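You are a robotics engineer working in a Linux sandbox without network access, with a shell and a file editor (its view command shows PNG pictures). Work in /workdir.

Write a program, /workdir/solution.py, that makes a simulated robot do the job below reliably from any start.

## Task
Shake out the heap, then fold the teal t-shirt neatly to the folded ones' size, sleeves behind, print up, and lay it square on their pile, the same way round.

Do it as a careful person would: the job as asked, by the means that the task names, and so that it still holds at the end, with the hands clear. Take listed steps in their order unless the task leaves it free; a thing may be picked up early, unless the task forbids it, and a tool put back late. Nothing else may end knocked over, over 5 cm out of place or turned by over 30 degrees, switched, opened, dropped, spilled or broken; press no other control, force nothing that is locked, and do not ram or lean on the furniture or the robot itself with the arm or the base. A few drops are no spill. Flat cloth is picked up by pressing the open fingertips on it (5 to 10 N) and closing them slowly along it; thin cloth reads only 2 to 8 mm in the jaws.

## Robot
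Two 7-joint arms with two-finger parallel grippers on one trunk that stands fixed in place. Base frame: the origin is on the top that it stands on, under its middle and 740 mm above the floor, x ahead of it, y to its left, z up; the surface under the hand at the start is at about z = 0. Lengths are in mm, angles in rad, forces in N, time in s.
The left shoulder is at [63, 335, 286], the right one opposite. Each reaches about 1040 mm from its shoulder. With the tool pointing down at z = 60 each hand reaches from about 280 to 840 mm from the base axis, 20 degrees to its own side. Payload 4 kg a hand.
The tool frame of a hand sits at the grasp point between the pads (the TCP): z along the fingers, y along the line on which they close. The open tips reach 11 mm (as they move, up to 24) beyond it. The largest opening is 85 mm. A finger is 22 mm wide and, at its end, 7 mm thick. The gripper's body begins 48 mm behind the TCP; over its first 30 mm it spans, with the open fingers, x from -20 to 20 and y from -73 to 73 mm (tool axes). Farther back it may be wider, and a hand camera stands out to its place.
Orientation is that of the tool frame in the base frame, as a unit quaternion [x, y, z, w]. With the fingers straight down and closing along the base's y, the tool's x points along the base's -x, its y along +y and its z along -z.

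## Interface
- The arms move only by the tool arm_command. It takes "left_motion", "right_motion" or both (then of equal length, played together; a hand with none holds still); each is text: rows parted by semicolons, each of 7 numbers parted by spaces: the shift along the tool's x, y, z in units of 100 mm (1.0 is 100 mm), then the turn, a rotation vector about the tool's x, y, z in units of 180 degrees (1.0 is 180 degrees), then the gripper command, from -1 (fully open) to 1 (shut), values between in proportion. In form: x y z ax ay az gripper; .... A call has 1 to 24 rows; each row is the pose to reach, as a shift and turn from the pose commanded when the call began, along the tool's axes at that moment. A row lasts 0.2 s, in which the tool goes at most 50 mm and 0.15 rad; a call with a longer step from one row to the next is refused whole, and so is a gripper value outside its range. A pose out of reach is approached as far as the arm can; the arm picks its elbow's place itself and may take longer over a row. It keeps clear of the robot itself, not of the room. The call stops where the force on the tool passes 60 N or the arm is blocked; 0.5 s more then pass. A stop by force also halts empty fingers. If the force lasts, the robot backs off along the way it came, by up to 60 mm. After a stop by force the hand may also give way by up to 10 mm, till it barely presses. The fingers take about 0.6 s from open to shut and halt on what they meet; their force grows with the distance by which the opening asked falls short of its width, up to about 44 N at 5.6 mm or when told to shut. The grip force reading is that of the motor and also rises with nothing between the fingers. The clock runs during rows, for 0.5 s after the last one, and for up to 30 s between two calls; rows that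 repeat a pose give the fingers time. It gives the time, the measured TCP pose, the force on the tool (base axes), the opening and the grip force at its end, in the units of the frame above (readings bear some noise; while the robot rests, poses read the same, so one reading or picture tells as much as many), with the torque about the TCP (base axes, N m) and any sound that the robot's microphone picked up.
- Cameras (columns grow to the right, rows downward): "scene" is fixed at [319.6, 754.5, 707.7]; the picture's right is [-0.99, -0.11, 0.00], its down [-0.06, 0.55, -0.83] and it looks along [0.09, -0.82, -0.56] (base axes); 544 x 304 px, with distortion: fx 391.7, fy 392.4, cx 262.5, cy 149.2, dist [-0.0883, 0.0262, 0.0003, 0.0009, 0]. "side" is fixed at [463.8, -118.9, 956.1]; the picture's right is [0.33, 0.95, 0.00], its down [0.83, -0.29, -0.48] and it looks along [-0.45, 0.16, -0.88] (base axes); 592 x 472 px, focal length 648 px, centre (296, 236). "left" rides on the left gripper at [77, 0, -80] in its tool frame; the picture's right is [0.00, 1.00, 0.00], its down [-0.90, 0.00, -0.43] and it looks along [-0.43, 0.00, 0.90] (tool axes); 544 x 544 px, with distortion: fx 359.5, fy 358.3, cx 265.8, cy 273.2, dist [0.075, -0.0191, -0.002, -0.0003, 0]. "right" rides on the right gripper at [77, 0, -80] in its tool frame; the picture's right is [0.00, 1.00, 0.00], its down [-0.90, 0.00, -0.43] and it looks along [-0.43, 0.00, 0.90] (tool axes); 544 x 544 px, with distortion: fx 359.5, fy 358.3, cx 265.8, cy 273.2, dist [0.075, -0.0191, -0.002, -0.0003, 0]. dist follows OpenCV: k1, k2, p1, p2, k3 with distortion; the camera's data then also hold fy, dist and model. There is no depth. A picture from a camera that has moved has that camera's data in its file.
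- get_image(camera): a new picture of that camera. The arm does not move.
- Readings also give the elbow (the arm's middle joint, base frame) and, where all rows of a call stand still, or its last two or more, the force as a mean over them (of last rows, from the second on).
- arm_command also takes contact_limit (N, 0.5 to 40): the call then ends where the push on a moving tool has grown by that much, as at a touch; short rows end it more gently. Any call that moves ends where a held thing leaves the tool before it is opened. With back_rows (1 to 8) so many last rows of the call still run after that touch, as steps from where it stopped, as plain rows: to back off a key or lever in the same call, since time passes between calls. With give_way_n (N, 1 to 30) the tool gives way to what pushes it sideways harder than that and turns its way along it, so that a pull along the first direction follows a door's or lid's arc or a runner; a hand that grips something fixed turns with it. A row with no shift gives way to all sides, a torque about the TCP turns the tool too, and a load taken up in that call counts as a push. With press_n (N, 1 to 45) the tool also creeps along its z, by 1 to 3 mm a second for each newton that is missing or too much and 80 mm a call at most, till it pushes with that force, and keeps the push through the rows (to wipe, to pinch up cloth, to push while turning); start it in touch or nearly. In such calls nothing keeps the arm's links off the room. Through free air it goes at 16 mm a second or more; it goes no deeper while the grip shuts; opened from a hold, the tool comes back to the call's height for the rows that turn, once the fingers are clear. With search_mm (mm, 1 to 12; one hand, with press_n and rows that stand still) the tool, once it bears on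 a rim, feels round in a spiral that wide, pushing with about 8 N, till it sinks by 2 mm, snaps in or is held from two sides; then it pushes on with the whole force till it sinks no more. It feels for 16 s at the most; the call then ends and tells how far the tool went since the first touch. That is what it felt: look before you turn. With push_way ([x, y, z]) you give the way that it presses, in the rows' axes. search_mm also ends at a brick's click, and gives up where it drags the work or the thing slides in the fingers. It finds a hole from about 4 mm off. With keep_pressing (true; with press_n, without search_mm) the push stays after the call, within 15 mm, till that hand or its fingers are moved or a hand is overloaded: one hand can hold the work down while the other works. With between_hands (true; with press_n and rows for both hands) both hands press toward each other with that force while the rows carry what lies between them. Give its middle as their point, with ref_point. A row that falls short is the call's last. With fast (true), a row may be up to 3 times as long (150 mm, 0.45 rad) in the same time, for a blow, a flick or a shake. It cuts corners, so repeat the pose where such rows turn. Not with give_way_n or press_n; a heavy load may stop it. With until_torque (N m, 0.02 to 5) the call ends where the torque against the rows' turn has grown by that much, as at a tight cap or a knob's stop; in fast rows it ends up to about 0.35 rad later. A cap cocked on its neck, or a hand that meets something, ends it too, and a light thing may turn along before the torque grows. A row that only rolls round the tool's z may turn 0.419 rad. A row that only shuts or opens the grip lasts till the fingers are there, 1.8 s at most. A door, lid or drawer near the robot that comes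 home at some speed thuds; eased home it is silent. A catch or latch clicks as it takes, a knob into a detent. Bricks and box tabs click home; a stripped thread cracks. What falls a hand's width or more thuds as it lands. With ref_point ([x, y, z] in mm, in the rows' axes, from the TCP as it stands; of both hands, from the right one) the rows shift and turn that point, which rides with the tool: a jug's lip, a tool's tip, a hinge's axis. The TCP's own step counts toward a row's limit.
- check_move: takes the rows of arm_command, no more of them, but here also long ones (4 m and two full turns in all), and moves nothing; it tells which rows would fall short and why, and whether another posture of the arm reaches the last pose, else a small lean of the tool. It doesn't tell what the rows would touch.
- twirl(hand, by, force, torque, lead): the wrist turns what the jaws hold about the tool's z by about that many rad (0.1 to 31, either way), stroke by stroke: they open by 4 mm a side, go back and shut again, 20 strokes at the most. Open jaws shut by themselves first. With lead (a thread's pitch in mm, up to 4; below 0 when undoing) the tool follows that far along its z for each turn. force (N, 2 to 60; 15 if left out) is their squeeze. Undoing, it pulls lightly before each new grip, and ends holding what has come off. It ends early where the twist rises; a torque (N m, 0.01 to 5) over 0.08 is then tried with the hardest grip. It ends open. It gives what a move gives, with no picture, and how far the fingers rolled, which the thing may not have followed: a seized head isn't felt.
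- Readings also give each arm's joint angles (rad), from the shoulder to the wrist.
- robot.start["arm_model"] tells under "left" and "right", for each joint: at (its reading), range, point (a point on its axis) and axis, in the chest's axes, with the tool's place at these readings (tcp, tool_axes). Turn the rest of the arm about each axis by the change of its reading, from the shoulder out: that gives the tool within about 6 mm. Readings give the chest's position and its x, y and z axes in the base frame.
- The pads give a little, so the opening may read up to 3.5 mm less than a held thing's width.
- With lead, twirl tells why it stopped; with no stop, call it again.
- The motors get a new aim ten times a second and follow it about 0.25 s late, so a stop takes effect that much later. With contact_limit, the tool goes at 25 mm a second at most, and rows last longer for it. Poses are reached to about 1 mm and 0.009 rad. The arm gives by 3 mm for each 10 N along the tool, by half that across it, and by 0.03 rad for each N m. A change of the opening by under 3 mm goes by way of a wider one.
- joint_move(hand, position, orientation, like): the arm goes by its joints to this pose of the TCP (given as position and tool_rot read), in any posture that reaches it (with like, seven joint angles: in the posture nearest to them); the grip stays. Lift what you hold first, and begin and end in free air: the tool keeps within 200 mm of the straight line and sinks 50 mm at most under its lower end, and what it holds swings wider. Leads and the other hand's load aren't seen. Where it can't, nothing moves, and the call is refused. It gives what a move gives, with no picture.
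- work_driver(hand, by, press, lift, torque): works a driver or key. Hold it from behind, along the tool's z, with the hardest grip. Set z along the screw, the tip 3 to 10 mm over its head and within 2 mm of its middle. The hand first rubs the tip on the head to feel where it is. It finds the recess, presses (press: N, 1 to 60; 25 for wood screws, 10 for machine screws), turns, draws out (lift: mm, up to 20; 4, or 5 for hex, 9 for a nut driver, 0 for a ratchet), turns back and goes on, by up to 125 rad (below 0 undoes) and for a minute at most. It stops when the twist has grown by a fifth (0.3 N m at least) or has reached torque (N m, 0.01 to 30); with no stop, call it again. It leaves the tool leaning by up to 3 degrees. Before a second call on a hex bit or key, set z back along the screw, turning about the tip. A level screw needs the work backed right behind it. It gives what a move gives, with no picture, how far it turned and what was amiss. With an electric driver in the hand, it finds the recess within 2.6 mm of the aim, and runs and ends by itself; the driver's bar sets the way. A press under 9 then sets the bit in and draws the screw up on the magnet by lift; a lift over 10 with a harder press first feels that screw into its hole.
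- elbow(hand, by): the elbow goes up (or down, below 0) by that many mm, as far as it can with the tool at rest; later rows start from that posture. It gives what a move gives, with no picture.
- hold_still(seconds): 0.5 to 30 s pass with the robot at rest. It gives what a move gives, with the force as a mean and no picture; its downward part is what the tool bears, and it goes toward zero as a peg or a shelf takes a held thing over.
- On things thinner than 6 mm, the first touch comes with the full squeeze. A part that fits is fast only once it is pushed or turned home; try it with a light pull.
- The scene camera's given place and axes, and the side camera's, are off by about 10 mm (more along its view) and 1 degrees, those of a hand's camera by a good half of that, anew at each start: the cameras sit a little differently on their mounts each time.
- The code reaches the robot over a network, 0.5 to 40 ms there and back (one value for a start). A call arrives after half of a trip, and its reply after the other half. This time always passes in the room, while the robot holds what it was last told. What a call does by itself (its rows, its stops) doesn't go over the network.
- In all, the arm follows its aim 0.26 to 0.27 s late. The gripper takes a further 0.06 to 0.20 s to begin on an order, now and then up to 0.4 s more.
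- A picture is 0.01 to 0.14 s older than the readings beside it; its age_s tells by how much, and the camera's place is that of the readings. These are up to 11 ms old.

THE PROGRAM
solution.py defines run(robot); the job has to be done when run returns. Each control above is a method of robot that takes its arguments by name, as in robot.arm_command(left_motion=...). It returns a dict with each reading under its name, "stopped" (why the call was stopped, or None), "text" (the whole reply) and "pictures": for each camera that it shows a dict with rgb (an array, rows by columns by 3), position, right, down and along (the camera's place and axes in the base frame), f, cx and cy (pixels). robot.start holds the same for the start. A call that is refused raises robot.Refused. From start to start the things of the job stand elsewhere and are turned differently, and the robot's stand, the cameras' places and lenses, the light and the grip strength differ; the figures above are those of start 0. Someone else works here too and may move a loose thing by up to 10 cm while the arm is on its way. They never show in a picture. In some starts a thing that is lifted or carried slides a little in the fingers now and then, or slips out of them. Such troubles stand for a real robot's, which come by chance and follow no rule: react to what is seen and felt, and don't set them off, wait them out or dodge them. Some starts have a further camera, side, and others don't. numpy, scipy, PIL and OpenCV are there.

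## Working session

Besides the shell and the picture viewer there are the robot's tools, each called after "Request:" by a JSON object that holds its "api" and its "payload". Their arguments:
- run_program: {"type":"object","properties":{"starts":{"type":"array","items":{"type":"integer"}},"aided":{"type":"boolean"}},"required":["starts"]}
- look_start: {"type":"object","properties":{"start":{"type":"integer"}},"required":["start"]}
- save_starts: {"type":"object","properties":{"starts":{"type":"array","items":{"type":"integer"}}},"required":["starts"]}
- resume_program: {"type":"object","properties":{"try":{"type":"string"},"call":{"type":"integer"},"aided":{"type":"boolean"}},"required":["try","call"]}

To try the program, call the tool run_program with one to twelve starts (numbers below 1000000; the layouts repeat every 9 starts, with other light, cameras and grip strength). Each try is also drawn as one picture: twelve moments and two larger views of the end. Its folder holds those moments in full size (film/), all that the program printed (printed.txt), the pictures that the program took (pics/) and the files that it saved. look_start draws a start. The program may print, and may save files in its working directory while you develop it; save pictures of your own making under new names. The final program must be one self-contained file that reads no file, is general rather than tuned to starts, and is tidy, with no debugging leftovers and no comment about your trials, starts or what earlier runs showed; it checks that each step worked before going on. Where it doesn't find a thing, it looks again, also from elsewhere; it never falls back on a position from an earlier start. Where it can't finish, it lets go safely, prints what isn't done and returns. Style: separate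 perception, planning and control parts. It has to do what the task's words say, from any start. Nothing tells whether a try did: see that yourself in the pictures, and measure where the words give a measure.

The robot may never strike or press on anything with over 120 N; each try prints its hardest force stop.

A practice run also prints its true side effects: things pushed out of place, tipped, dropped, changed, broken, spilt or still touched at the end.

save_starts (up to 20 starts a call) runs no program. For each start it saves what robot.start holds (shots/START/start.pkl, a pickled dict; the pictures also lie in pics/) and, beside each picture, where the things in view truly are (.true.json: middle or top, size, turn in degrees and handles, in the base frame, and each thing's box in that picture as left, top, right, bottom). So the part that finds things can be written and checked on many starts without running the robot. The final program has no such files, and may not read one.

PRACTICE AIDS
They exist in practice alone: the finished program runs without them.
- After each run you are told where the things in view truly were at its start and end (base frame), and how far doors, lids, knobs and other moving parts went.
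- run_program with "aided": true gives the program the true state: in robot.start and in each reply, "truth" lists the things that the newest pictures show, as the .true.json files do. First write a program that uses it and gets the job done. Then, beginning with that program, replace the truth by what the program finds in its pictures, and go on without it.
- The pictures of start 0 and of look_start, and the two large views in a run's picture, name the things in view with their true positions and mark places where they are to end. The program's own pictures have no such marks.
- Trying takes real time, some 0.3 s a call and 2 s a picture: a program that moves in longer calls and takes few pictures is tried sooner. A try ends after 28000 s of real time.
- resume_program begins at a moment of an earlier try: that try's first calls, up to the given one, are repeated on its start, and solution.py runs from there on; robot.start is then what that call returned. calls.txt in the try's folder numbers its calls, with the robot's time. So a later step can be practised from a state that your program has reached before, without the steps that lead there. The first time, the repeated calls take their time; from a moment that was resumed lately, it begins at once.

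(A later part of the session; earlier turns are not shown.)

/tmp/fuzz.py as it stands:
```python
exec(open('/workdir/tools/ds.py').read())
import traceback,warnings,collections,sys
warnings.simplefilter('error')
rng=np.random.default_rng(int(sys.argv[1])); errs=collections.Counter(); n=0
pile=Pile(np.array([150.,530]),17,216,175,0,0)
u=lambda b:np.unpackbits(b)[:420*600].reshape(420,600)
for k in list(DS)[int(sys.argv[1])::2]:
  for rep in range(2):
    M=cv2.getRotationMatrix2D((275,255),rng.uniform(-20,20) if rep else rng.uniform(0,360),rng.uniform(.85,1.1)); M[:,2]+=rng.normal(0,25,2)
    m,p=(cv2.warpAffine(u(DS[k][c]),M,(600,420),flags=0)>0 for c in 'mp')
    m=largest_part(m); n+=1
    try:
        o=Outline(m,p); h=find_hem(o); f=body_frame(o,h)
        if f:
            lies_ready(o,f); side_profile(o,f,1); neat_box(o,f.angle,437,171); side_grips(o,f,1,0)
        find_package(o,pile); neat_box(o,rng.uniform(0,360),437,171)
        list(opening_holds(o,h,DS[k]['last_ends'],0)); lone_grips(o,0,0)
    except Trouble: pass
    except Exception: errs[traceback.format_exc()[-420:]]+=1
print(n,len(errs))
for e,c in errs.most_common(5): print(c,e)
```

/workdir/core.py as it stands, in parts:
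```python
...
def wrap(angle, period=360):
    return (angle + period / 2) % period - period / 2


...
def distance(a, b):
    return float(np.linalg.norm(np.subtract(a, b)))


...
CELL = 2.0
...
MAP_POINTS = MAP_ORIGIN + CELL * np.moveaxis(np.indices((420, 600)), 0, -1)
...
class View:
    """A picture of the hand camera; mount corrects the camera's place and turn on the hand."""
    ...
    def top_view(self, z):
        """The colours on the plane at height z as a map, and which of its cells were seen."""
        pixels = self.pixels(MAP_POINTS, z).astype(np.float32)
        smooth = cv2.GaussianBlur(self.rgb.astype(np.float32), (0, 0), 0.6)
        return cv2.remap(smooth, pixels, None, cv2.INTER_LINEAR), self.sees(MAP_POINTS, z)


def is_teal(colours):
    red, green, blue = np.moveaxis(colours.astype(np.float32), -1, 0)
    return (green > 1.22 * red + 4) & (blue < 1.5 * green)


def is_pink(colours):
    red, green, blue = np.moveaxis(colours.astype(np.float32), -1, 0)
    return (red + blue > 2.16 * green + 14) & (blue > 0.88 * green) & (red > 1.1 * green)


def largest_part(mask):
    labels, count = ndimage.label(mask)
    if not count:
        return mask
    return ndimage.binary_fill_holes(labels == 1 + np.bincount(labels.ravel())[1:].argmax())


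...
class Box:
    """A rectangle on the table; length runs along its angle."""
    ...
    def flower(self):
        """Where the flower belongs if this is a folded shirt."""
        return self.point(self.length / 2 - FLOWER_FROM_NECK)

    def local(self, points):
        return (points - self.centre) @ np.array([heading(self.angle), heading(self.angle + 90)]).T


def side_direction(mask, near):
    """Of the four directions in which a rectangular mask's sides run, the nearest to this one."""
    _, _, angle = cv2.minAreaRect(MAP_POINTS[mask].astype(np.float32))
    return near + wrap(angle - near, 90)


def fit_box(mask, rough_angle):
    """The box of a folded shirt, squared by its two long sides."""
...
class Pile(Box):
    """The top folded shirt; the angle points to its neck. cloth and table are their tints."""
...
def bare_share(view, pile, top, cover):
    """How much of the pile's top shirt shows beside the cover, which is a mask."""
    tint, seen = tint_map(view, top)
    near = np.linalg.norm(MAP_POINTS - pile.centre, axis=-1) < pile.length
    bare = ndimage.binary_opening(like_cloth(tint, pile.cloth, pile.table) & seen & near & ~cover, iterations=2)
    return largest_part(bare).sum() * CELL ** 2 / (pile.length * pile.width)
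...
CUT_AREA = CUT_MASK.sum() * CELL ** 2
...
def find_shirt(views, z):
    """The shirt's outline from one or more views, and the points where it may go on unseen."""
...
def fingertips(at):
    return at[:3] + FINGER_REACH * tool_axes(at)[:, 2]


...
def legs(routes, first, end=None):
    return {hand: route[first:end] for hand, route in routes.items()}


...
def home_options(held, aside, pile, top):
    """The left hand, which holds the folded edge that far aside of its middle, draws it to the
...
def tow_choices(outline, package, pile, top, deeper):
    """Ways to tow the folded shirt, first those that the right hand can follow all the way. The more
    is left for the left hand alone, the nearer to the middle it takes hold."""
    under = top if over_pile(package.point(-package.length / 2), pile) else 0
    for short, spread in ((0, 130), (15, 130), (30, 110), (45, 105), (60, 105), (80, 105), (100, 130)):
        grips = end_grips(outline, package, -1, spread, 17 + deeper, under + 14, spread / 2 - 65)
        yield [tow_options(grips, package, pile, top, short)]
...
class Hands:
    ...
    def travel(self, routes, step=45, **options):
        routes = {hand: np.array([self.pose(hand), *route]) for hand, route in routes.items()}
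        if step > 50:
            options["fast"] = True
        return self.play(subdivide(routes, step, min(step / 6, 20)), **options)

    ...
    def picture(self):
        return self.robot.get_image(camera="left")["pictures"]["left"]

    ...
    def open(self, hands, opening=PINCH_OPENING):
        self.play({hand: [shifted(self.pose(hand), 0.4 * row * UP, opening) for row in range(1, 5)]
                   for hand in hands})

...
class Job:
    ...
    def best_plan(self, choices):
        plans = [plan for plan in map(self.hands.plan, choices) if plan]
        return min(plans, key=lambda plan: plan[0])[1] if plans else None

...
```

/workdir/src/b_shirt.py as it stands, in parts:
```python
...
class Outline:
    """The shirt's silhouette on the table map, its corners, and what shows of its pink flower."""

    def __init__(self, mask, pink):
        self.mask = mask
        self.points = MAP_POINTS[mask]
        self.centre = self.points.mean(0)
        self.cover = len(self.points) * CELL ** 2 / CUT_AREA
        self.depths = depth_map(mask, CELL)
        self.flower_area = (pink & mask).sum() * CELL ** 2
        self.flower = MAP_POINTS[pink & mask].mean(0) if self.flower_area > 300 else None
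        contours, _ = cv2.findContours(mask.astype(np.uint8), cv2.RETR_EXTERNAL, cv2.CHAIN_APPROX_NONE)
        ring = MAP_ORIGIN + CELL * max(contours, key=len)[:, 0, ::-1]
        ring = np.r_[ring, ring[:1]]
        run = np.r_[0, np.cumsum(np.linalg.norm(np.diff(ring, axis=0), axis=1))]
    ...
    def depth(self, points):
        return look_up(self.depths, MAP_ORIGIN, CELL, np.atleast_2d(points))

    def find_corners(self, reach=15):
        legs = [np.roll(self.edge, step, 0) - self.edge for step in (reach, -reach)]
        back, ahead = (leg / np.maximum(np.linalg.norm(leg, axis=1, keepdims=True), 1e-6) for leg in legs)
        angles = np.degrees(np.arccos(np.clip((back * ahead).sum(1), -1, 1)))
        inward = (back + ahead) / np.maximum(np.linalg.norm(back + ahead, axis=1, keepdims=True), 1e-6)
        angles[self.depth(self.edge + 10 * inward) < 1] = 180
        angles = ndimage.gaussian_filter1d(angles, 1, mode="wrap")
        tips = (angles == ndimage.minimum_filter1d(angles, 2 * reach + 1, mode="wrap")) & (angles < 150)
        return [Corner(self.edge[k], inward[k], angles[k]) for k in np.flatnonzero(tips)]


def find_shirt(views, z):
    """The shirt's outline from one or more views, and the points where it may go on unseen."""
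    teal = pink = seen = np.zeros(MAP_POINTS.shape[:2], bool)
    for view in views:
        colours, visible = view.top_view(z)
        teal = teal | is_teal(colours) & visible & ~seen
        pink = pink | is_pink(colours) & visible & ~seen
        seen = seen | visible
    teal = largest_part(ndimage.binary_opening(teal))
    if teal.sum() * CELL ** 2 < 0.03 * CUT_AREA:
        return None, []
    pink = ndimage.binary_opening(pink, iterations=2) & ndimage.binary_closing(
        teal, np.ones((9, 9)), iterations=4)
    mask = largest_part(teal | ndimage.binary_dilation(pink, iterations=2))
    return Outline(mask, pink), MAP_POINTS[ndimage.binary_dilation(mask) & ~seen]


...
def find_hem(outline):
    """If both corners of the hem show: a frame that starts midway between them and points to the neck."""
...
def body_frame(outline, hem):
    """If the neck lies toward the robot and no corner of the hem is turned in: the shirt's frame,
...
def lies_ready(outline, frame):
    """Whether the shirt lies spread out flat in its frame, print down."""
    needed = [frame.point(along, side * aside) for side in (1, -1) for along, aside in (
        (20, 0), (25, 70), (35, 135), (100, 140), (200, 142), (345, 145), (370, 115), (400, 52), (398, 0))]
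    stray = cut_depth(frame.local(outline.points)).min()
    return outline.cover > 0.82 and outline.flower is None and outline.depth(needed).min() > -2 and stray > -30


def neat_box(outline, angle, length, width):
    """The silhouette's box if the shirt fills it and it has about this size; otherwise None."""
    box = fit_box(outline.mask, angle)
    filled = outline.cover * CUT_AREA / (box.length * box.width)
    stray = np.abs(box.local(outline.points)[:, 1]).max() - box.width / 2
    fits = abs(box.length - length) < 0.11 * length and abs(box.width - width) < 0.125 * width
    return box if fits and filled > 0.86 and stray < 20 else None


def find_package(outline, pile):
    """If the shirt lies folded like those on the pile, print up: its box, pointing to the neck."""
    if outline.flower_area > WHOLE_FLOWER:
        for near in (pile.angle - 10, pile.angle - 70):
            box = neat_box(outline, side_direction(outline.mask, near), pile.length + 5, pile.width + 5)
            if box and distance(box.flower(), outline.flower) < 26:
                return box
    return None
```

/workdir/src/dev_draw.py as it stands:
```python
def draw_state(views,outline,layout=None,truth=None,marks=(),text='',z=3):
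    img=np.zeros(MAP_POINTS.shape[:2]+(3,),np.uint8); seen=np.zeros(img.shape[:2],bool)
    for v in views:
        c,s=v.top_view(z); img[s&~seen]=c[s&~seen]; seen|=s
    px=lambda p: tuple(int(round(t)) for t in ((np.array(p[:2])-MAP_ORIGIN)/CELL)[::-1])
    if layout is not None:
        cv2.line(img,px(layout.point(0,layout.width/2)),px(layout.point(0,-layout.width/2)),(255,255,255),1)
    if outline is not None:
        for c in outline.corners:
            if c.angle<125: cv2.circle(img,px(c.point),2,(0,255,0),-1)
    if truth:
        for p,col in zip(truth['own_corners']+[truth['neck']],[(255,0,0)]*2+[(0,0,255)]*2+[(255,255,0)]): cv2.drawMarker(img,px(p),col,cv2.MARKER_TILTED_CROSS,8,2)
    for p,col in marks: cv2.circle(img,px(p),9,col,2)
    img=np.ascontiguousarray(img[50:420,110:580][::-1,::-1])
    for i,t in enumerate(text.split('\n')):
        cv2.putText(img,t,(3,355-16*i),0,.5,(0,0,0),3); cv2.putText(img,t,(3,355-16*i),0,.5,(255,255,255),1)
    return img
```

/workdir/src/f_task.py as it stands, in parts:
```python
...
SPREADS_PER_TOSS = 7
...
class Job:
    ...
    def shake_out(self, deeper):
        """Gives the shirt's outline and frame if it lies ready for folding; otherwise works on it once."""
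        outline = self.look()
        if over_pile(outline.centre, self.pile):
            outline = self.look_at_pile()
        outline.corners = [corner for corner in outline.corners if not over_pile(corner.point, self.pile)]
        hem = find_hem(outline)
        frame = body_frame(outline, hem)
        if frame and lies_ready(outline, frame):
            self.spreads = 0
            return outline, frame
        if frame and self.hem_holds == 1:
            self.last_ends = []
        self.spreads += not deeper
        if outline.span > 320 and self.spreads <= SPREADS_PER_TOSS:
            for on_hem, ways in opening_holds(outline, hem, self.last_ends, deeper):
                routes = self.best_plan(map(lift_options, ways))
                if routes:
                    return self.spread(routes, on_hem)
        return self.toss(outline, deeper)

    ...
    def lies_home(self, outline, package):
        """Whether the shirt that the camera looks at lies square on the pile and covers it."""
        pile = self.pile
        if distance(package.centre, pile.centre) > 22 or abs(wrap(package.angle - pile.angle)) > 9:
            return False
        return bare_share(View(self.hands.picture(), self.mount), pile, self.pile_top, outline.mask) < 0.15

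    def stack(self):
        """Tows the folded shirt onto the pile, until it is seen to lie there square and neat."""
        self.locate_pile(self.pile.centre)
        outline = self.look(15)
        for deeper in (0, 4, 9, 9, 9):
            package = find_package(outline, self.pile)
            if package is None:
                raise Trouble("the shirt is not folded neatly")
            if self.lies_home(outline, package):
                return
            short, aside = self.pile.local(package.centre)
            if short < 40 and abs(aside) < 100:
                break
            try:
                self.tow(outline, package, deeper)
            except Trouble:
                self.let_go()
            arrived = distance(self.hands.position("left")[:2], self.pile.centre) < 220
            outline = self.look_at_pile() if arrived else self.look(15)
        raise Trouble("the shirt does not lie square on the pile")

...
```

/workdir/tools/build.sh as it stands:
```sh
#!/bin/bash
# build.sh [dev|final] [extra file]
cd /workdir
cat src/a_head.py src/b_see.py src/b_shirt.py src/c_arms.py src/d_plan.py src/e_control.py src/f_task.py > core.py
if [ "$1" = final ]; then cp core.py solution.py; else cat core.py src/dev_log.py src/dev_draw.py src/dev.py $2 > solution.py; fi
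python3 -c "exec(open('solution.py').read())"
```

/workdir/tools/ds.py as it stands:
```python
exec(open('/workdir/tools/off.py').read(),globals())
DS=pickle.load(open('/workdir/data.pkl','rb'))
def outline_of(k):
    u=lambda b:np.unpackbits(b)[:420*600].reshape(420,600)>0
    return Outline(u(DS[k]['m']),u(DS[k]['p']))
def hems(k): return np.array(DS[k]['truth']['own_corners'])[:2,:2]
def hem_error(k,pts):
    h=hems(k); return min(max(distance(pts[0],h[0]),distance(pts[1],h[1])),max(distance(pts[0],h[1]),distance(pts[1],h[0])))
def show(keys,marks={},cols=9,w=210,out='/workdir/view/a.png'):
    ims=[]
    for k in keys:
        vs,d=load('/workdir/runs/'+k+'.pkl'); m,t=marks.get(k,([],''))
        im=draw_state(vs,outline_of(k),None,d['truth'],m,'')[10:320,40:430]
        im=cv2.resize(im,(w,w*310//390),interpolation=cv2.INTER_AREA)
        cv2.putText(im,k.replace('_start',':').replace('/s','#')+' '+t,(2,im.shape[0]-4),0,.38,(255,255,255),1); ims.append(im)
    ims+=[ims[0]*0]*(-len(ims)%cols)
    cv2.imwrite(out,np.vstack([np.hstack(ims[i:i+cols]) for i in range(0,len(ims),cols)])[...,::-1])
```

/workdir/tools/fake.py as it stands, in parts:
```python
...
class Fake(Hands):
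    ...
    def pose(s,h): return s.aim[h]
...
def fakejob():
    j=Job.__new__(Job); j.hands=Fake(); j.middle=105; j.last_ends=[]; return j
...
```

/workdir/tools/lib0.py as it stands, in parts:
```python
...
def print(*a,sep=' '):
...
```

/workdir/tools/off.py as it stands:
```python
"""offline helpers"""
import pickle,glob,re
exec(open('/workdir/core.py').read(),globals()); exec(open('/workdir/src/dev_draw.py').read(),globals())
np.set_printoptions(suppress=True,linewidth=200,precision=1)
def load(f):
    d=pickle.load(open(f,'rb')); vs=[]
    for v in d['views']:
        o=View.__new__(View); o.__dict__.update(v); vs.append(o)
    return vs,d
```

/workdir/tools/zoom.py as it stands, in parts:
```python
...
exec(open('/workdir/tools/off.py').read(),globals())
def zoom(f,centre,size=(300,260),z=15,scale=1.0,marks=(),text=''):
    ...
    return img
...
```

```bash
cd /workdir && cat > /tmp/pl.py <<'EOF'
exec(open('/workdir/tools/zoom.py').read())
rows=[]
for r in sorted(glob.glob('/workdir/runs/029_*')+glob.glob('/workdir/runs/034_*')+glob.glob('/workdir/runs/042_*')):
    for f in sorted(glob.glob(r+'/s*.pkl')):
        d=pickle.load(open(f,'rb'))
        if d['z']<14: continue
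        vs,d=load(f); o,_=find_shirt(vs,d['z'])
        if o is None or o.flower is None: continue
        pile=Box(*[d['pile'][k] for k in ('centre','angle','length','width')])
        c,s=vs[0].top_view(d['z']); g=c[...,1]; teal=is_teal(c)&o.mask&(o.depths>8)
        med=np.median(g[teal])
        cl=ndimage.grey_closing(np.where(o.mask,g,med).clip(0,1.2*med),size=(21,21))
        res=[(teal&(g<k*med)).sum()*4 for k in (.5,.6,.7)]+[(teal&(g<k*cl)).sum()*4 for k in (.6,.7)]
        b=fit_box(o.mask,side_direction(o.mask,pile.angle-10)); fill=o.cover*CUT_AREA/b.length/b.width
        print(f[14:-4],int(d['z']),res,'%.0f x %.0f fill %.2f fl %.0f'%(b.length,b.width,fill,o.flower_area), 'pile %.0f x %.0f'%(pile.length,pile.width))
EOF
python3 /tmp/pl.py
```

```text
029_start31/s14 15 [np.int64(500), np.int64(904), np.int64(1600), np.int64(740), np.int64(1172)] 233 x 167 fill 0.95 fl 3484 pile 218 x 177
029_start31/s15 57 [np.int64(224), np.int64(360), np.int64(896), np.int64(364), np.int64(1020)] 215 x 186 fill 0.93 fl 3592 pile 218 x 177
029_start32/s16 15 [np.int64(744), np.int64(1292), np.int64(2340), np.int64(1276), np.int64(2480)] 219 x 180 fill 0.93 fl 3220 pile 218 x 175
029_start32/s17 60 [np.int64(0), np.int64(88), np.int64(252), np.int64(96), np.int64(588)] 217 x 179 fill 0.97 fl 3584 pile 218 x 175
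029_start33/s09 15 [np.int64(176), np.int64(516), np.int64(984), np.int64(336), np.int64(712)] 231 x 164 fill 0.96 fl 3744 pile 214 x 173
029_start33/s10 59 [np.int64(4), np.int64(92), np.int64(360), np.int64(92), np.int64(396)] 202 x 169 fill 0.95 fl 3616 pile 214 x 173
029_start33/s12 59 [np.int64(40), np.int64(148), np.int64(704), np.int64(124), np.int64(564)] 203 x 169 fill 0.94 fl 3628 pile 214 x 173
029_start33/s14 59 [np.int64(40), np.int64(176), np.int64(696), np.int64(148), np.int64(568)] 202 x 170 fill 0.94 fl 3628 pile 214 x 173
029_start33/s16 59 [np.int64(56), np.int64(188), np.int64(808), np.int64(152), np.int64(624)] 202 x 169 fill 0.95 fl 3640 pile 214 x 173
029_start33/s18 59 [np.int64(48), np.int64(196), np.int64(736), np.int64(152), np.int64(552)] 202 x 169 fill 0.95 fl 3568 pile 214 x 173
029_start33/s20 59 [np.int64(40), np.int64(164), np.int64(700), np.int64(136), np.int64(524)] 202 x 169 fill 0.95 fl 3580 pile 214 x 173
029_start34/s09 15 [np.int64(292), np.int64(528), np.int64(1100), np.int64(468), np.int64(868)] 237 x 167 fill 0.99 fl 3504 pile 216 x 175
029_start35/s09 15 [np.int64(652), np.int64(1348), np.int64(2804), np.int64(728), np.int64(1600)] 226 x 169 fill 0.95 fl 3236 pile 217 x 176
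029_start35/s10 58 [np.int64(0), np.int64(124), np.int64(344), np.int64(180), np.int64(664)] 218 x 176 fill 0.97 fl 3596 pile 217 x 176
029_start36/s09 15 [np.int64(332), np.int64(972), np.int64(2128), np.int64(648), np.int64(1392)] 221 x 174 fill 0.92 fl 3668 pile 218 x 176
029_start36/s10 57 [np.int64(340), np.int64(568), np.int64(1236), np.int64(440), np.int64(1160)] 217 x 175 fill 0.97 fl 3448 pile 218 x 176
029_start38/s10 15 [np.int64(76), np.int64(184), np.int64(748), np.int64(112), np.int64(308)] 220 x 175 fill 0.95 fl 4160 pile 215 x 175
029_start38/s11 61 [np.int64(60), np.int64(256), np.int64(608), np.int64(292), np.int64(668)] 207 x 186 fill 0.94 fl 3868 pile 215 x 175
029_start39/s14 15 [np.int64(8), np.int64(84), np.int64(528), np.int64(100), np.int64(988)] 241 x 219 fill 0.92 fl 3580 pile 217 x 176
029_start40/s08 15 [np.int64(360), np.int64(820), np.int64(1612), np.int64(528), np.int64(1020)] 227 x 180 fill 0.96 fl 3840 pile 218 x 176
029_start40/s09 61 [np.int64(92), np.int64(192), np.int64(340), np.int64(200), np.int64(464)] 221 x 180 fill 0.97 fl 3844 pile 218 x 176
034_start42/s08 15 [np.int64(328), np.int64(772), np.int64(1684), np.int64(492), np.int64(1012)] 232 x 173 fill 0.98 fl 3364 pile 216 x 176
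034_start42/s09 61 [np.int64(116), np.int64(280), np.int64(528), np.int64(320), np.int64(592)] 219 x 177 fill 0.98 fl 3668 pile 216 x 176
034_start43/s10 15 [np.int64(488), np.int64(1356), np.int64(3216), np.int64(760), np.int64(2156)] 225 x 170 fill 0.95 fl 3288 pile 216 x 175
034_start43/s11 62 [np.int64(32), np.int64(184), np.int64(608), np.int64(148), np.int64(476)] 217 x 181 fill 0.96 fl 3720 pile 216 x 175
034_start44/s10 15 [np.int64(168), np.int64(456), np.int64(944), np.int64(196), np.int64(536)] 226 x 184 fill 0.97 fl 3480 pile 218 x 177
034_start44/s11 54 [np.int64(32), np.int64(64), np.int64(204), np.int64(56), np.int64(172)] 217 x 195 fill 0.96 fl 3596 pile 218 x 177
034_start45/s15 15 [np.int64(444), np.int64(1080), np.int64(2084), np.int64(468), np.int64(1044)] 225 x 178 fill 0.93 fl 3824 pile 215 x 174
034_start45/s16 59 [np.int64(64), np.int64(208), np.int64(344), np.int64(172), np.int64(416)] 212 x 181 fill 0.96 fl 3832 pile 215 x 174
034_start46/s12 15 [np.int64(512), np.int64(1656), np.int64(3108), np.int64(2436), np.int64(4324)] 232 x 204 fill 0.90 fl 2764 pile 217 x 174
034_start46/s13 60 [np.int64(400), np.int64(708), np.int64(1728), np.int64(712), np.int64(2512)] 228 x 207 fill 0.89 fl 3112 pile 217 x 174
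034_start46/s15 60 [np.int64(456), np.int64(676), np.int64(1764), np.int64(744), np.int64(2636)] 228 x 206 fill 0.90 fl 3108 pile 217 x 174
034_start48/s08 15 [np.int64(340), np.int64(908), np.int64(1748), np.int64(496), np.int64(992)] 221 x 183 fill 0.96 fl 3812 pile 216 x 176
034_start48/s09 58 [np.int64(80), np.int64(204), np.int64(472), np.int64(216), np.int64(480)] 214 x 188 fill 0.96 fl 3620 pile 216 x 176
034_start49/s08 15 [np.int64(544), np.int64(984), np.int64(2056), np.int64(880), np.int64(1756)] 233 x 180 fill 0.94 fl 3208 pile 218 x 176
034_start49/s09 58 [np.int64(84), np.int64(164), np.int64(368), np.int64(208), np.int64(500)] 223 x 180 fill 0.99 fl 3452 pile 218 x 176
034_start53/s08 15 [np.int64(516), np.int64(820), np.int64(1648), np.int64(704), np.int64(1160)] 232 x 176 fill 0.96 fl 3496 pile 216 x 175
034_start53/s09 57 [np.int64(132), np.int64(224), np.int64(396), np.int64(224), np.int64(424)] 217 x 186 fill 0.98 fl 3716 pile 216 x 175
042_start54/s08 15 [np.int64(132), np.int64(348), np.int64(700), np.int64(380), np.int64(772)] 224 x 172 fill 0.96 fl 3584 pile 213 x 173
042_start54/s09 57 [np.int64(64), np.int64(140), np.int64(276), np.int64(140), np.int64(284)] 213 x 174 fill 0.98 fl 3532 pile 213 x 173
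042_start55/s10 15 [np.int64(148), np.int64(452), np.int64(1120), np.int64(320), np.int64(668)] 226 x 191 fill 0.95 fl 3604 pile 215 x 174
042_start55/s11 59 [np.int64(116), np.int64(168), np.int64(312), np.int64(164), np.int64(544)] 216 x 205 fill 0.96 fl 3392 pile 215 x 174
042_start55/s13 59 [np.int64(140), np.int64(216), np.int64(616), np.int64(156), np.int64(412)] 216 x 205 fill 0.95 fl 3408 pile 215 x 174
042_start56/s08 15 [np.int64(396), np.int64(568), np.int64(972), np.int64(600), np.int64(1084)] 222 x 178 fill 0.96 fl 3508 pile 216 x 176
042_start56/s09 62 [np.int64(232), np.int64(352), np.int64(704), np.int64(324), np.int64(704)] 217 x 185 fill 0.95 fl 3396 pile 216 x 176
042_start57/s20 15 [np.int64(156), np.int64(640), np.int64(1572), np.int64(540), np.int64(1216)] 206 x 180 fill 0.97 fl 3216 pile 216 x 175
042_start57/s21 55 [np.int64(1160), np.int64(2028), np.int64(3084), np.int64(2016), np.int64(3744)] 218 x 190 fill 0.94 fl 3112 pile 216 x 175
042_start58/s16 15 [np.int64(132), np.int64(236), np.int64(612), np.int64(200), np.int64(400)] 223 x 173 fill 0.97 fl 3632 pile 215 x 174
042_start58/s17 60 [np.int64(100), np.int64(244), np.int64(480), np.int64(248), np.int64(608)] 210 x 176 fill 0.99 fl 3512 pile 215 x 174
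042_start59/s08 15 [np.int64(72), np.int64(264), np.int64(1072), np.int64(136), np.int64(420)] 237 x 175 fill 0.96 fl 3788 pile 218 x 177
042_start59/s09 56 [np.int64(160), np.int64(236), np.int64(340), np.int64(228), np.int64(284)] 222 x 180 fill 0.96 fl 3564 pile 218 x 177
042_start60/s08 15 [np.int64(392), np.int64(680), np.int64(1468), np.int64(368), np.int64(908)] 236 x 173 fill 0.94 fl 3896 pile 217 x 176
042_start60/s09 63 [np.int64(4), np.int64(136), np.int64(420), np.int64(160), np.int64(536)] 228 x 188 fill 0.94 fl 3840 pile 217 x 176
042_start61/s11 15 [np.int64(172), np.int64(356), np.int64(944), np.int64(360), np.int64(940)] 240 x 188 fill 0.97 fl 3480 pile 219 x 177
042_start61/s12 55 [np.int64(108), np.int64(188), np.int64(380), np.int64(188), np.int64(384)] 222 x 201 fill 0.96 fl 3572 pile 219 x 177
042_start62/s08 15 [np.int64(1012), np.int64(2364), np.int64(4144), np.int64(1672), np.int64(3220)] 206 x 180 fill 0.94 fl 3424 pile 214 x 174
042_start62/s09 59 [np.int64(40), np.int64(220), np.int64(500), np.int64(300), np.int64(840)] 216 x 185 fill 0.95 fl 3076 pile 214 x 174
042_start63/s10 15 [np.int64(284), np.int64(500), np.int64(936), np.int64(400), np.int64(756)] 226 x 178 fill 0.96 fl 3676 pile 216 x 175
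042_start63/s11 60 [np.int64(232), np.int64(392), np.int64(788), np.int64(392), np.int64(720)] 220 x 182 fill 0.97 fl 3644 pile 216 x 175
042_start64/s08 15 [np.int64(4), np.int64(36), np.int64(280), np.int64(32), np.int64(176)] 237 x 169 fill 0.97 fl 3780 pile 215 x 173
042_start64/s09 60 [np.int64(152), np.int64(204), np.int64(452), np.int64(184), np.int64(324)] 224 x 177 fill 0.97 fl 3684 pile 215 x 173
042_start65/s08 15 [np.int64(232), np.int64(844), np.int64(2204), np.int64(324), np.int64(596)] 226 x 176 fill 0.96 fl 3748 pile 217 x 176
042_start65/s09 59 [np.int64(272), np.int64(400), np.int64(796), np.int64(368), np.int64(672)] 214 x 185 fill 0.96 fl 3668 pile 217 x 176
```

```bash
cd /workdir && python3 - <<'EOF'
import re
def sub(f,a,b):
    s=open(f).read(); assert s.count(a)==1,(f,a,s.count(a)); open(f,'w').write(s.replace(a,b))
f='src/b_shirt.py'
sub(f,'''    """The shirt's silhouette on the table map, its corners, and what shows of its pink flower."""

    def __init__(self, mask, pink):
        self.mask = mask
''','''    """The shirt's silhouette on the table map, its corners, and what shows of its pink flower."""

    def __init__(self, mask, pink, colours):
        self.mask = mask
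        self.colours = colours
''')
sub(f,'''    def find_corners(self, reach=15):''','''    def pleat_area(self):
        """How much of the cloth lies in the narrow shadows of pleats."""
        cloth = is_teal(self.colours) & (self.depths > 8)
        usual = np.median(self.colours[cloth, 1])
        light = np.where(self.mask, self.colours[..., 1], usual).clip(0, 1.2 * usual)
        return (cloth & (light < 0.7 * ndimage.grey_closing(light, size=21))).sum() * CELL ** 2

    def find_corners(self, reach=15):''')
sub(f,'''    teal = pink = seen = np.zeros(MAP_POINTS.shape[:2], bool)
    for view in views:
        colours, visible = view.top_view(z)
        teal = teal | is_teal(colours) & visible & ~seen
        pink = pink | is_pink(colours) & visible & ~seen
        seen = seen | visible
    teal = largest_part(ndimage.binary_opening(teal))
''','''    seen = np.zeros(MAP_POINTS.shape[:2], bool)
    colours = np.zeros(seen.shape + (3,), np.float32)
    for view in reversed(views):
        shown, visible = view.top_view(z)
        colours[visible] = shown[visible]
        seen |= visible
    teal = largest_part(ndimage.binary_opening(is_teal(colours)))
''')
sub(f,'''    pink = ndimage.binary_opening(pink, iterations=2) & ndimage.binary_closing(
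        teal, np.ones((9, 9)), iterations=4)
''','''    on_teal = ndimage.binary_closing(teal, np.ones((9, 9)), iterations=4)
    pink = ndimage.binary_opening(is_pink(colours), iterations=2) & on_teal
''')
sub(f,'Outline(mask, pink), MAP','Outline(mask, pink, colours), MAP')
sub(f,'''    return outline.cover > 0.82 and outline.flower is None and outline.depth(needed).min() > -2 and stray > -30
''','''    smooth = outline.cover > 0.86 and frame.width > 295
    return smooth and outline.flower is None and outline.depth(needed).min() > -2 and stray > -30
''')
sub(f,'filled > 0.86 and','filled > 0.91 and')
sub(f,'pile.length + 5, pile.width + 5)','pile.length + 5, pile.width + 10)')
f='src/f_task.py'
sub(f,'''        if outline.span > 320 and self.spreads <= SPREADS_PER_TOSS:''','''        if outline.span > 320 and self.spreads <= SPREADS_PER_TOSS * (2 if hem else 1):''')
sub(f,'''        """Whether the shirt that the camera looks at lies square on the pile and covers it."""
        pile = self.pile
        if distance(package.centre, pile.centre) > 22 or abs(wrap(package.angle - pile.angle)) > 9:
            return False
        return bare_share(View(self.hands.picture(), self.mount), pile, self.pile_top, outline.mask) < 0.15
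''','''        """Whether the shirt that the camera looks at lies smooth and square on the pile and covers it."""
        pile = self.pile
        if distance(package.centre, pile.centre) > 22 or abs(wrap(package.angle - pile.angle)) > 9:
            return False
        bare = bare_share(View(self.hands.picture(), self.mount), pile, self.pile_top, outline.mask)
        return bare < 0.15 and outline.pleat_area() < 2200
''')
sub(f,'"the shirt does not lie square on the pile"','"the shirt does not lie smooth and square on the pile"')
EOF
tools/build.sh dev; cat > /tmp/pl2.py <<'EOF'
exec(open('/workdir/tools/zoom.py').read())
import time
for r in sorted(glob.glob('/workdir/runs/034_*')+glob.glob('/workdir/runs/042_*')):
    for f in sorted(glob.glob(r+'/s*.pkl')):
        d=pickle.load(open(f,'rb'))
        vs,d=load(f); o,_=find_shirt(vs,d['z'])
        pile=Box(*[d['pile'][k] for k in ('centre','angle','length','width')])
        if d['z']==3:
            fr=body_frame(o,find_hem(o))
            if fr and lies_ready(o,fr): print(f[14:-4],'ready %.3f'%o.cover)
        elif d['z']>=14:
            t=time.time(); p=o.pleat_area(); print('   ',f[14:-4],int(d['z']),bool(find_package(o,pile)),p,'%.2f'%(time.time()-t))
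EOF
python3 /tmp/pl2.py; grep -h "neat" runs/029_*/log.txt runs/034_*/log.txt runs/042_*/log.txt | grep "flower None" | cut -c1-60 | sort -k5 | head -8
```

```text
034_start42/s05 ready 0.920
    034_start42/s08 15 True 1012.0 0.01
    034_start42/s09 61 True 592.0 0.01
034_start43/s07 ready 0.900
    034_start43/s10 15 True 2156.0 0.01
    034_start43/s11 62 True 476.0 0.01
034_start44/s07 ready 0.948
    034_start44/s10 15 True 536.0 0.01
    034_start44/s11 54 True 172.0 0.01
034_start45/s12 ready 0.924
    034_start45/s15 15 True 1044.0 0.01
    034_start45/s16 59 True 416.0 0.02
034_start46/s09 ready 0.905
    034_start46/s12 15 False 4324.0 0.03
    034_start46/s13 60 False 2512.0 0.02
    034_start46/s15 60 False 2636.0 0.02
034_start48/s05 ready 0.913
    034_start48/s08 15 True 992.0 0.01
    034_start48/s09 58 True 480.0 0.01
034_start49/s05 ready 0.922
    034_start49/s08 15 True 1756.0 0.01
    034_start49/s09 58 True 500.0 0.01
034_start52/s08 ready 0.928
034_start53/s05 ready 0.917
    034_start53/s08 15 True 1160.0 0.01
    034_start53/s09 57 True 424.0 0.01
042_start54/s05 ready 0.887
    042_start54/s08 15 True 772.0 0.01
    042_start54/s09 57 True 284.0 0.01
042_start55/s07 ready 0.913
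    042_start55/s10 15 True 668.0 0.01
    042_start55/s11 59 True 544.0 0.01
    042_start55/s13 59 True 412.0 0.01
042_start56/s05 ready 0.910
    042_start56/s08 15 True 1084.0 0.01
    042_start56/s09 62 True 704.0 0.01
    042_start57/s20 15 True 1216.0 0.01
    042_start57/s21 55 True 3744.0 0.01
042_start58/s13 ready 0.909
    042_start58/s16 15 True 400.0 0.01
    042_start58/s17 60 True 608.0 0.01
042_start59/s05 ready 0.923
    042_start59/s08 15 True 420.0 0.01
    042_start59/s09 56 True 284.0 0.01
042_start60/s05 ready 0.940
    042_start60/s08 15 True 908.0 0.01
    042_start60/s09 63 True 536.0 0.01
042_start61/s08 ready 0.883
    042_start61/s11 15 True 940.0 0.01
    042_start61/s12 55 True 384.0 0.01
    042_start62/s08 15 True 3220.0 0.01
    042_start62/s09 59 True 840.0 0.01
042_start63/s07 ready 0.863
    042_start63/s10 15 True 756.0 0.01
    042_start63/s11 60 True 720.0 0.01
042_start64/s05 ready 0.913
    042_start64/s08 15 True 176.0 0.01
    042_start64/s09 60 True 324.0 0.01
042_start65/s05 ready 0.913
    042_start65/s08 15 True 596.0 0.01
    042_start65/s09 59 True 672.0 0.01
1195   neat True fill 0.95 stray 3 flower None off [172.6, -
1857   neat True fill 0.95 stray 4 flower None off [73.0, -4
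2103   neat True fill 0.97 stray 1 flower None off [8.8, -48
1932   neat True fill 0.97 stray 2 flower None off [176.3, -
2935   neat True fill 0.97 stray 2 flower None off [186.2, -
2493   neat True fill 0.98 stray 1 flower None off [128.2, -
1723   neat True fill 0.98 stray 1 flower None off [168.0, -
1282   neat True fill 0.98 stray 1 flower None off [185.9, -
```

```bash
cd /workdir && for r in runs/042_*; do grep -m1 PILE $r/log.txt | cut -c1-70; done; cat tools/fake.py; ls /tmp/*.py; nproc
```

```text
  32 PILE [172.2, 532.8] 21.1 213.0 173.1 30.8 [-6.0, 0.3, 2.9, -0.2, 
  32 PILE [201.5, 527.4] 11.9 215.0 173.9 32.5 [0.5, -1.1, -4.3, 0.1, 
  35 PILE [181.7, 534.0] 29.0 215.2 175.7 35.2 [-0.5, -2.8, 3.6, 0.1, 
  31 PILE [126.6, 530.6] 22.4 216.0 175.1 28.4 [1.1, 5.8, 3.8, -0.5, 0
  33 PILE [141.7, 521.2] 16.9 214.1 174.2 33.8 [1.4, 0.1, 0.3, -0.0, 0
  31 PILE [115.8, 513.5] 15.8 216.4 176.3 29.7 [4.7, -2.8, -4.2, 0.1, 
  33 PILE [152.8, 529.4] 16.5 215.9 174.8 36.2 [5.0, 1.7, 7.7, -0.1, 0
  33 PILE [157.3, 519.8] 8.7 217.3 176.5 28.7 [-4.6, -3.9, -0.1, 0.6, 
  34 PILE [149.2, 540.0] 11.7 214.0 173.8 33.0 [0.7, 0.6, -7.1, 0.1, -
  32 PILE [171.3, 533.2] 20.9 214.9 174.4 33.7 [-3.9, 2.3, 0.6, -0.3, 
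  33 PILE [200.7, 529.6] 11.6 213.8 173.2 33.8 [-3.3, -0.3, 0.1, -0.1,
  31 PILE [181.3, 534.7] 28.8 215.8 176.1 32.8 [-1.8, 0.0, -0.8, 0.2, 
"""kinematic stand-in for Hands: offline feasibility checks"""
import pickle,time
exec(open('/workdir/core.py').read(),globals())
np.set_printoptions(suppress=True,linewidth=200)
ST=pickle.load(open('/workdir/shots/0/start.pkl','rb'))
class Fake(Hands):
    def __init__(s):
        s.planner=RoutePlanner(ST); s.aim={}; s.reading={}
        s.take_posture('left',camera_over(WORK_MIDDLE,590)); s.take_posture('right',PARKED)
    def take_posture(s,h,t): s.aim[h]=t; s.reading[h+'_joint angles']=s.planner.arms[h].posture(t,ELBOW_Y[h])
    def pose(s,h): return s.aim[h]
    def position(s,h): return s.aim[h][:3]
    def axes(s,h): return tool_axes(s.aim[h])
    def width(s,h): return 3
    def play(s,paths,**k):
        for h,p in paths.items():
            q=s.reading[h+'_joint angles'][None]
            for x in p: q,_=s.planner.arms[h].solve(q,np.array(x)[None],3)
            s.reading[h+'_joint angles']=q[0]; s.aim[h]=np.array(p[-1])
    def mend_posture(s,h): s.take_posture(h,s.aim[h]) if abs(s.elbow(h)[1]-ELBOW_Y[h])>45 else 0
    def stretch(s,w): pass
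    def can_follow(s,r): return True
    def elbow(s,h): return s.planner.arms[h].forward(s.reading[h+'_joint angles'][None])[2][0,3].round()
def fakejob():
    j=Job.__new__(Job); j.hands=Fake(); j.middle=105; j.last_ends=[]; return j
def brief(r): return r and {h:[np.round(v[k][:6]).astype(int).tolist() for k in (1,-1)] for h,v in r.items()}
/tmp/a.py
/tmp/cal.py
/tmp/d1.py
/tmp/d10.py
/tmp/d2.py
/tmp/d3.py
/tmp/d4.py
/tmp/d5.py
/tmp/d6.py
/tmp/d7.py
/tmp/d8.py
/tmp/d9.py
/tmp/flat.py
/tmp/fuzz.py
/tmp/g1.py
/tmp/g2.py
/tmp/h1.py
/tmp/h2.py
/tmp/o1.py
/tmp/p1.py
/tmp/p2.py
/tmp/p3.py
/tmp/p4.py
/tmp/pl.py
/tmp/pl2.py
/tmp/ps.py
/tmp/res_extra.py
/tmp/s1.py
/tmp/s2.py
/tmp/s3.py
/tmp/t.py
/tmp/t1.py
/tmp/t10.py
/tmp/t2.py
/tmp/t3.py
/tmp/t4.py
/tmp/t5.py
/tmp/t6.py
/tmp/t6b.py
/tmp/t7.py
/tmp/t8.py
/tmp/t8b.py
/tmp/t9.py
/tmp/tr.py
/tmp/tr2.py
/tmp/tr3.py
/tmp/tr4.py
/tmp/w.py
2
```

```bash
cd /workdir && cat > /tmp/towr.py <<'EOF'
exec(open('/workdir/tools/fake.py').read())
import glob
def load(f):
    d=pickle.load(open(f,'rb')); vs=[]
    for v in d['views']:
        o=View.__new__(View); o.__dict__.update(v); vs.append(o)
    return vs,d
vs,d=load('/workdir/runs/042_start54/s08.pkl'); o,_=find_shirt(vs,15)
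p0=Pile(**d['pile']); pk=find_package(o,p0)
for x,y,a in [(x,y,a) for x in (90,115,160,220) for y in (495,555) for a in (0,10,38)]:
    j=fakejob(); pile=Box(np.array([x,y],float),a,216,175); top=41; t=time.time(); res=None
    for k,ch in enumerate(tow_choices(o,pk,pile,top,0)):
        r=j.best_plan(ch)
        if r: res=k; break
    home=None
    if r:
        j.hands.travel(legs(r,0,-2)); j.hands.travel({'right':r['right'][-2:]})
        _,aside=pk.local(fingertips(r['left'][1])[:2])
        home=bool(j.best_plan([home_options(j.hands.pose('left'),aside,pile,top)]))
    print(x,y,a,'choice',res,'home',home,'%.1fs'%(time.time()-t),flush=True)
EOF
timeout 550 python3 /tmp/towr.py
```

```text
90 495 0 choice 6 home True 6.4s
90 495 10 choice 6 home True 6.1s
90 495 38 choice 4 home True 5.4s
90 555 0 choice 0 home True 1.5s
90 555 10 choice 1 home True 2.7s
90 555 38 choice 4 home True 5.0s
115 495 0 choice 5 home True 6.1s
115 495 10 choice 5 home True 5.7s
115 495 38 choice 3 home True 3.7s
115 555 0 choice 0 home True 0.9s
115 555 10 choice 0 home True 1.7s
115 555 38 choice 2 home True 3.2s
160 495 0 choice 2 home True 4.3s
160 495 10 choice 2 home True 3.6s
160 495 38 choice 0 home True 1.0s
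160 555 0 choice 0 home True 1.0s
160 555 10 choice 0 home True 1.0s
160 555 38 choice 0 home True 1.6s
220 495 0 choice 0 home True 1.1s
220 495 10 choice 0 home True 1.1s
220 495 38 choice 0 home True 1.0s
220 555 0 choice 0 home True 1.2s
220 555 10 choice 0 home True 1.0s
220 555 38 choice 0 home True 0.9s
```

```bash
cd /workdir && tools/build.sh final && cp -r src old/src_v7 && cp solution.py old/solution_v7.py && awk 'length>120' solution.py | wc -l && wc -l solution.py && grep -nE "print\(|open\(|pickle|truth|start [0-9]" solution.py; (timeout 300 python3 /tmp/fuzz.py 2>&1 | tail -5)
```

```text
0
1409 solution.py
1119:    def open(self, hands, opening=PINCH_OPENING):
1127:        self.open(hands)
1131:        self.open(routes)
1260:        hands.open(HANDS)
1291:        self.hands.open(HANDS, BRUSH_OPENING)
1409:        print("Not done: the teal t-shirt does not lie folded on the pile;", trouble)
Traceback (most recent call last):
  File "/tmp/fuzz.py", line 4, in <module>
    rng=np.random.default_rng(int(sys.argv[1])); errs=collections.Counter(); n=0
                                  ~~~~~~~~^^^
IndexError: list index out of range
```

```bash
cd /workdir && cat /tmp/fuzz.py | head -40; timeout 400 python3 /tmp/fuzz.py 5 2>&1 | tail -8
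```

```text
exec(open('/workdir/tools/ds.py').read())
import traceback,warnings,collections,sys
warnings.simplefilter('error')
rng=np.random.default_rng(int(sys.argv[1])); errs=collections.Counter(); n=0
pile=Pile(np.array([150.,530]),17,216,175,0,0)
u=lambda b:np.unpackbits(b)[:420*600].reshape(420,600)
for k in list(DS)[int(sys.argv[1])::2]:
  for rep in range(2):
    M=cv2.getRotationMatrix2D((275,255),rng.uniform(-20,20) if rep else rng.uniform(0,360),rng.uniform(.85,1.1)); M[:,2]+=rng.normal(0,25,2)
    m,p=(cv2.warpAffine(u(DS[k][c]),M,(600,420),flags=0)>0 for c in 'mp')
    m=largest_part(m); n+=1
    try:
        o=Outline(m,p); h=find_hem(o); f=body_frame(o,h)
        if f:
            lies_ready(o,f); side_profile(o,f,1); neat_box(o,f.angle,437,171); side_grips(o,f,1,0)
        find_package(o,pile); neat_box(o,rng.uniform(0,360),437,171)
        list(opening_holds(o,h,DS[k]['last_ends'],0)); lone_grips(o,0,0)
    except Trouble: pass
    except Exception: errs[traceback.format_exc()[-420:]]+=1
print(n,len(errs))
for e,c in errs.most_common(5): print(c,e)
412 1
412 Traceback (most recent call last):
  File "/tmp/fuzz.py", line 13, in <module>
    o=Outline(m,p); h=find_hem(o); f=body_frame(o,h)
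TypeError: Outline.__init__() missing 1 required positional argument: 'colours'
```

```bash
cd /workdir && sed -i 's/Outline(m,p)/Outline(m,p,None)/' /tmp/fuzz.py tools/ds.py && timeout 400 python3 /tmp/fuzz.py 1 2>&1 | tail -8; cmp solution.py core.py && echo same
```

```text
416 1
2 tline(m,p,None); h=find_hem(o); f=body_frame(o,h)
  File "<string>", line 286, in __init__
    warnings.warn("Mean of empty slice.", RuntimeWarning, stacklevel=2)
    ~~~~~~~~~~~~~^^^^^^^^^^^^^^^^^^^^^^^^^^^^^^^^^^^^^^^^^^^^^^^^^^^^^^
RuntimeWarning: Mean of empty slice.

same
```

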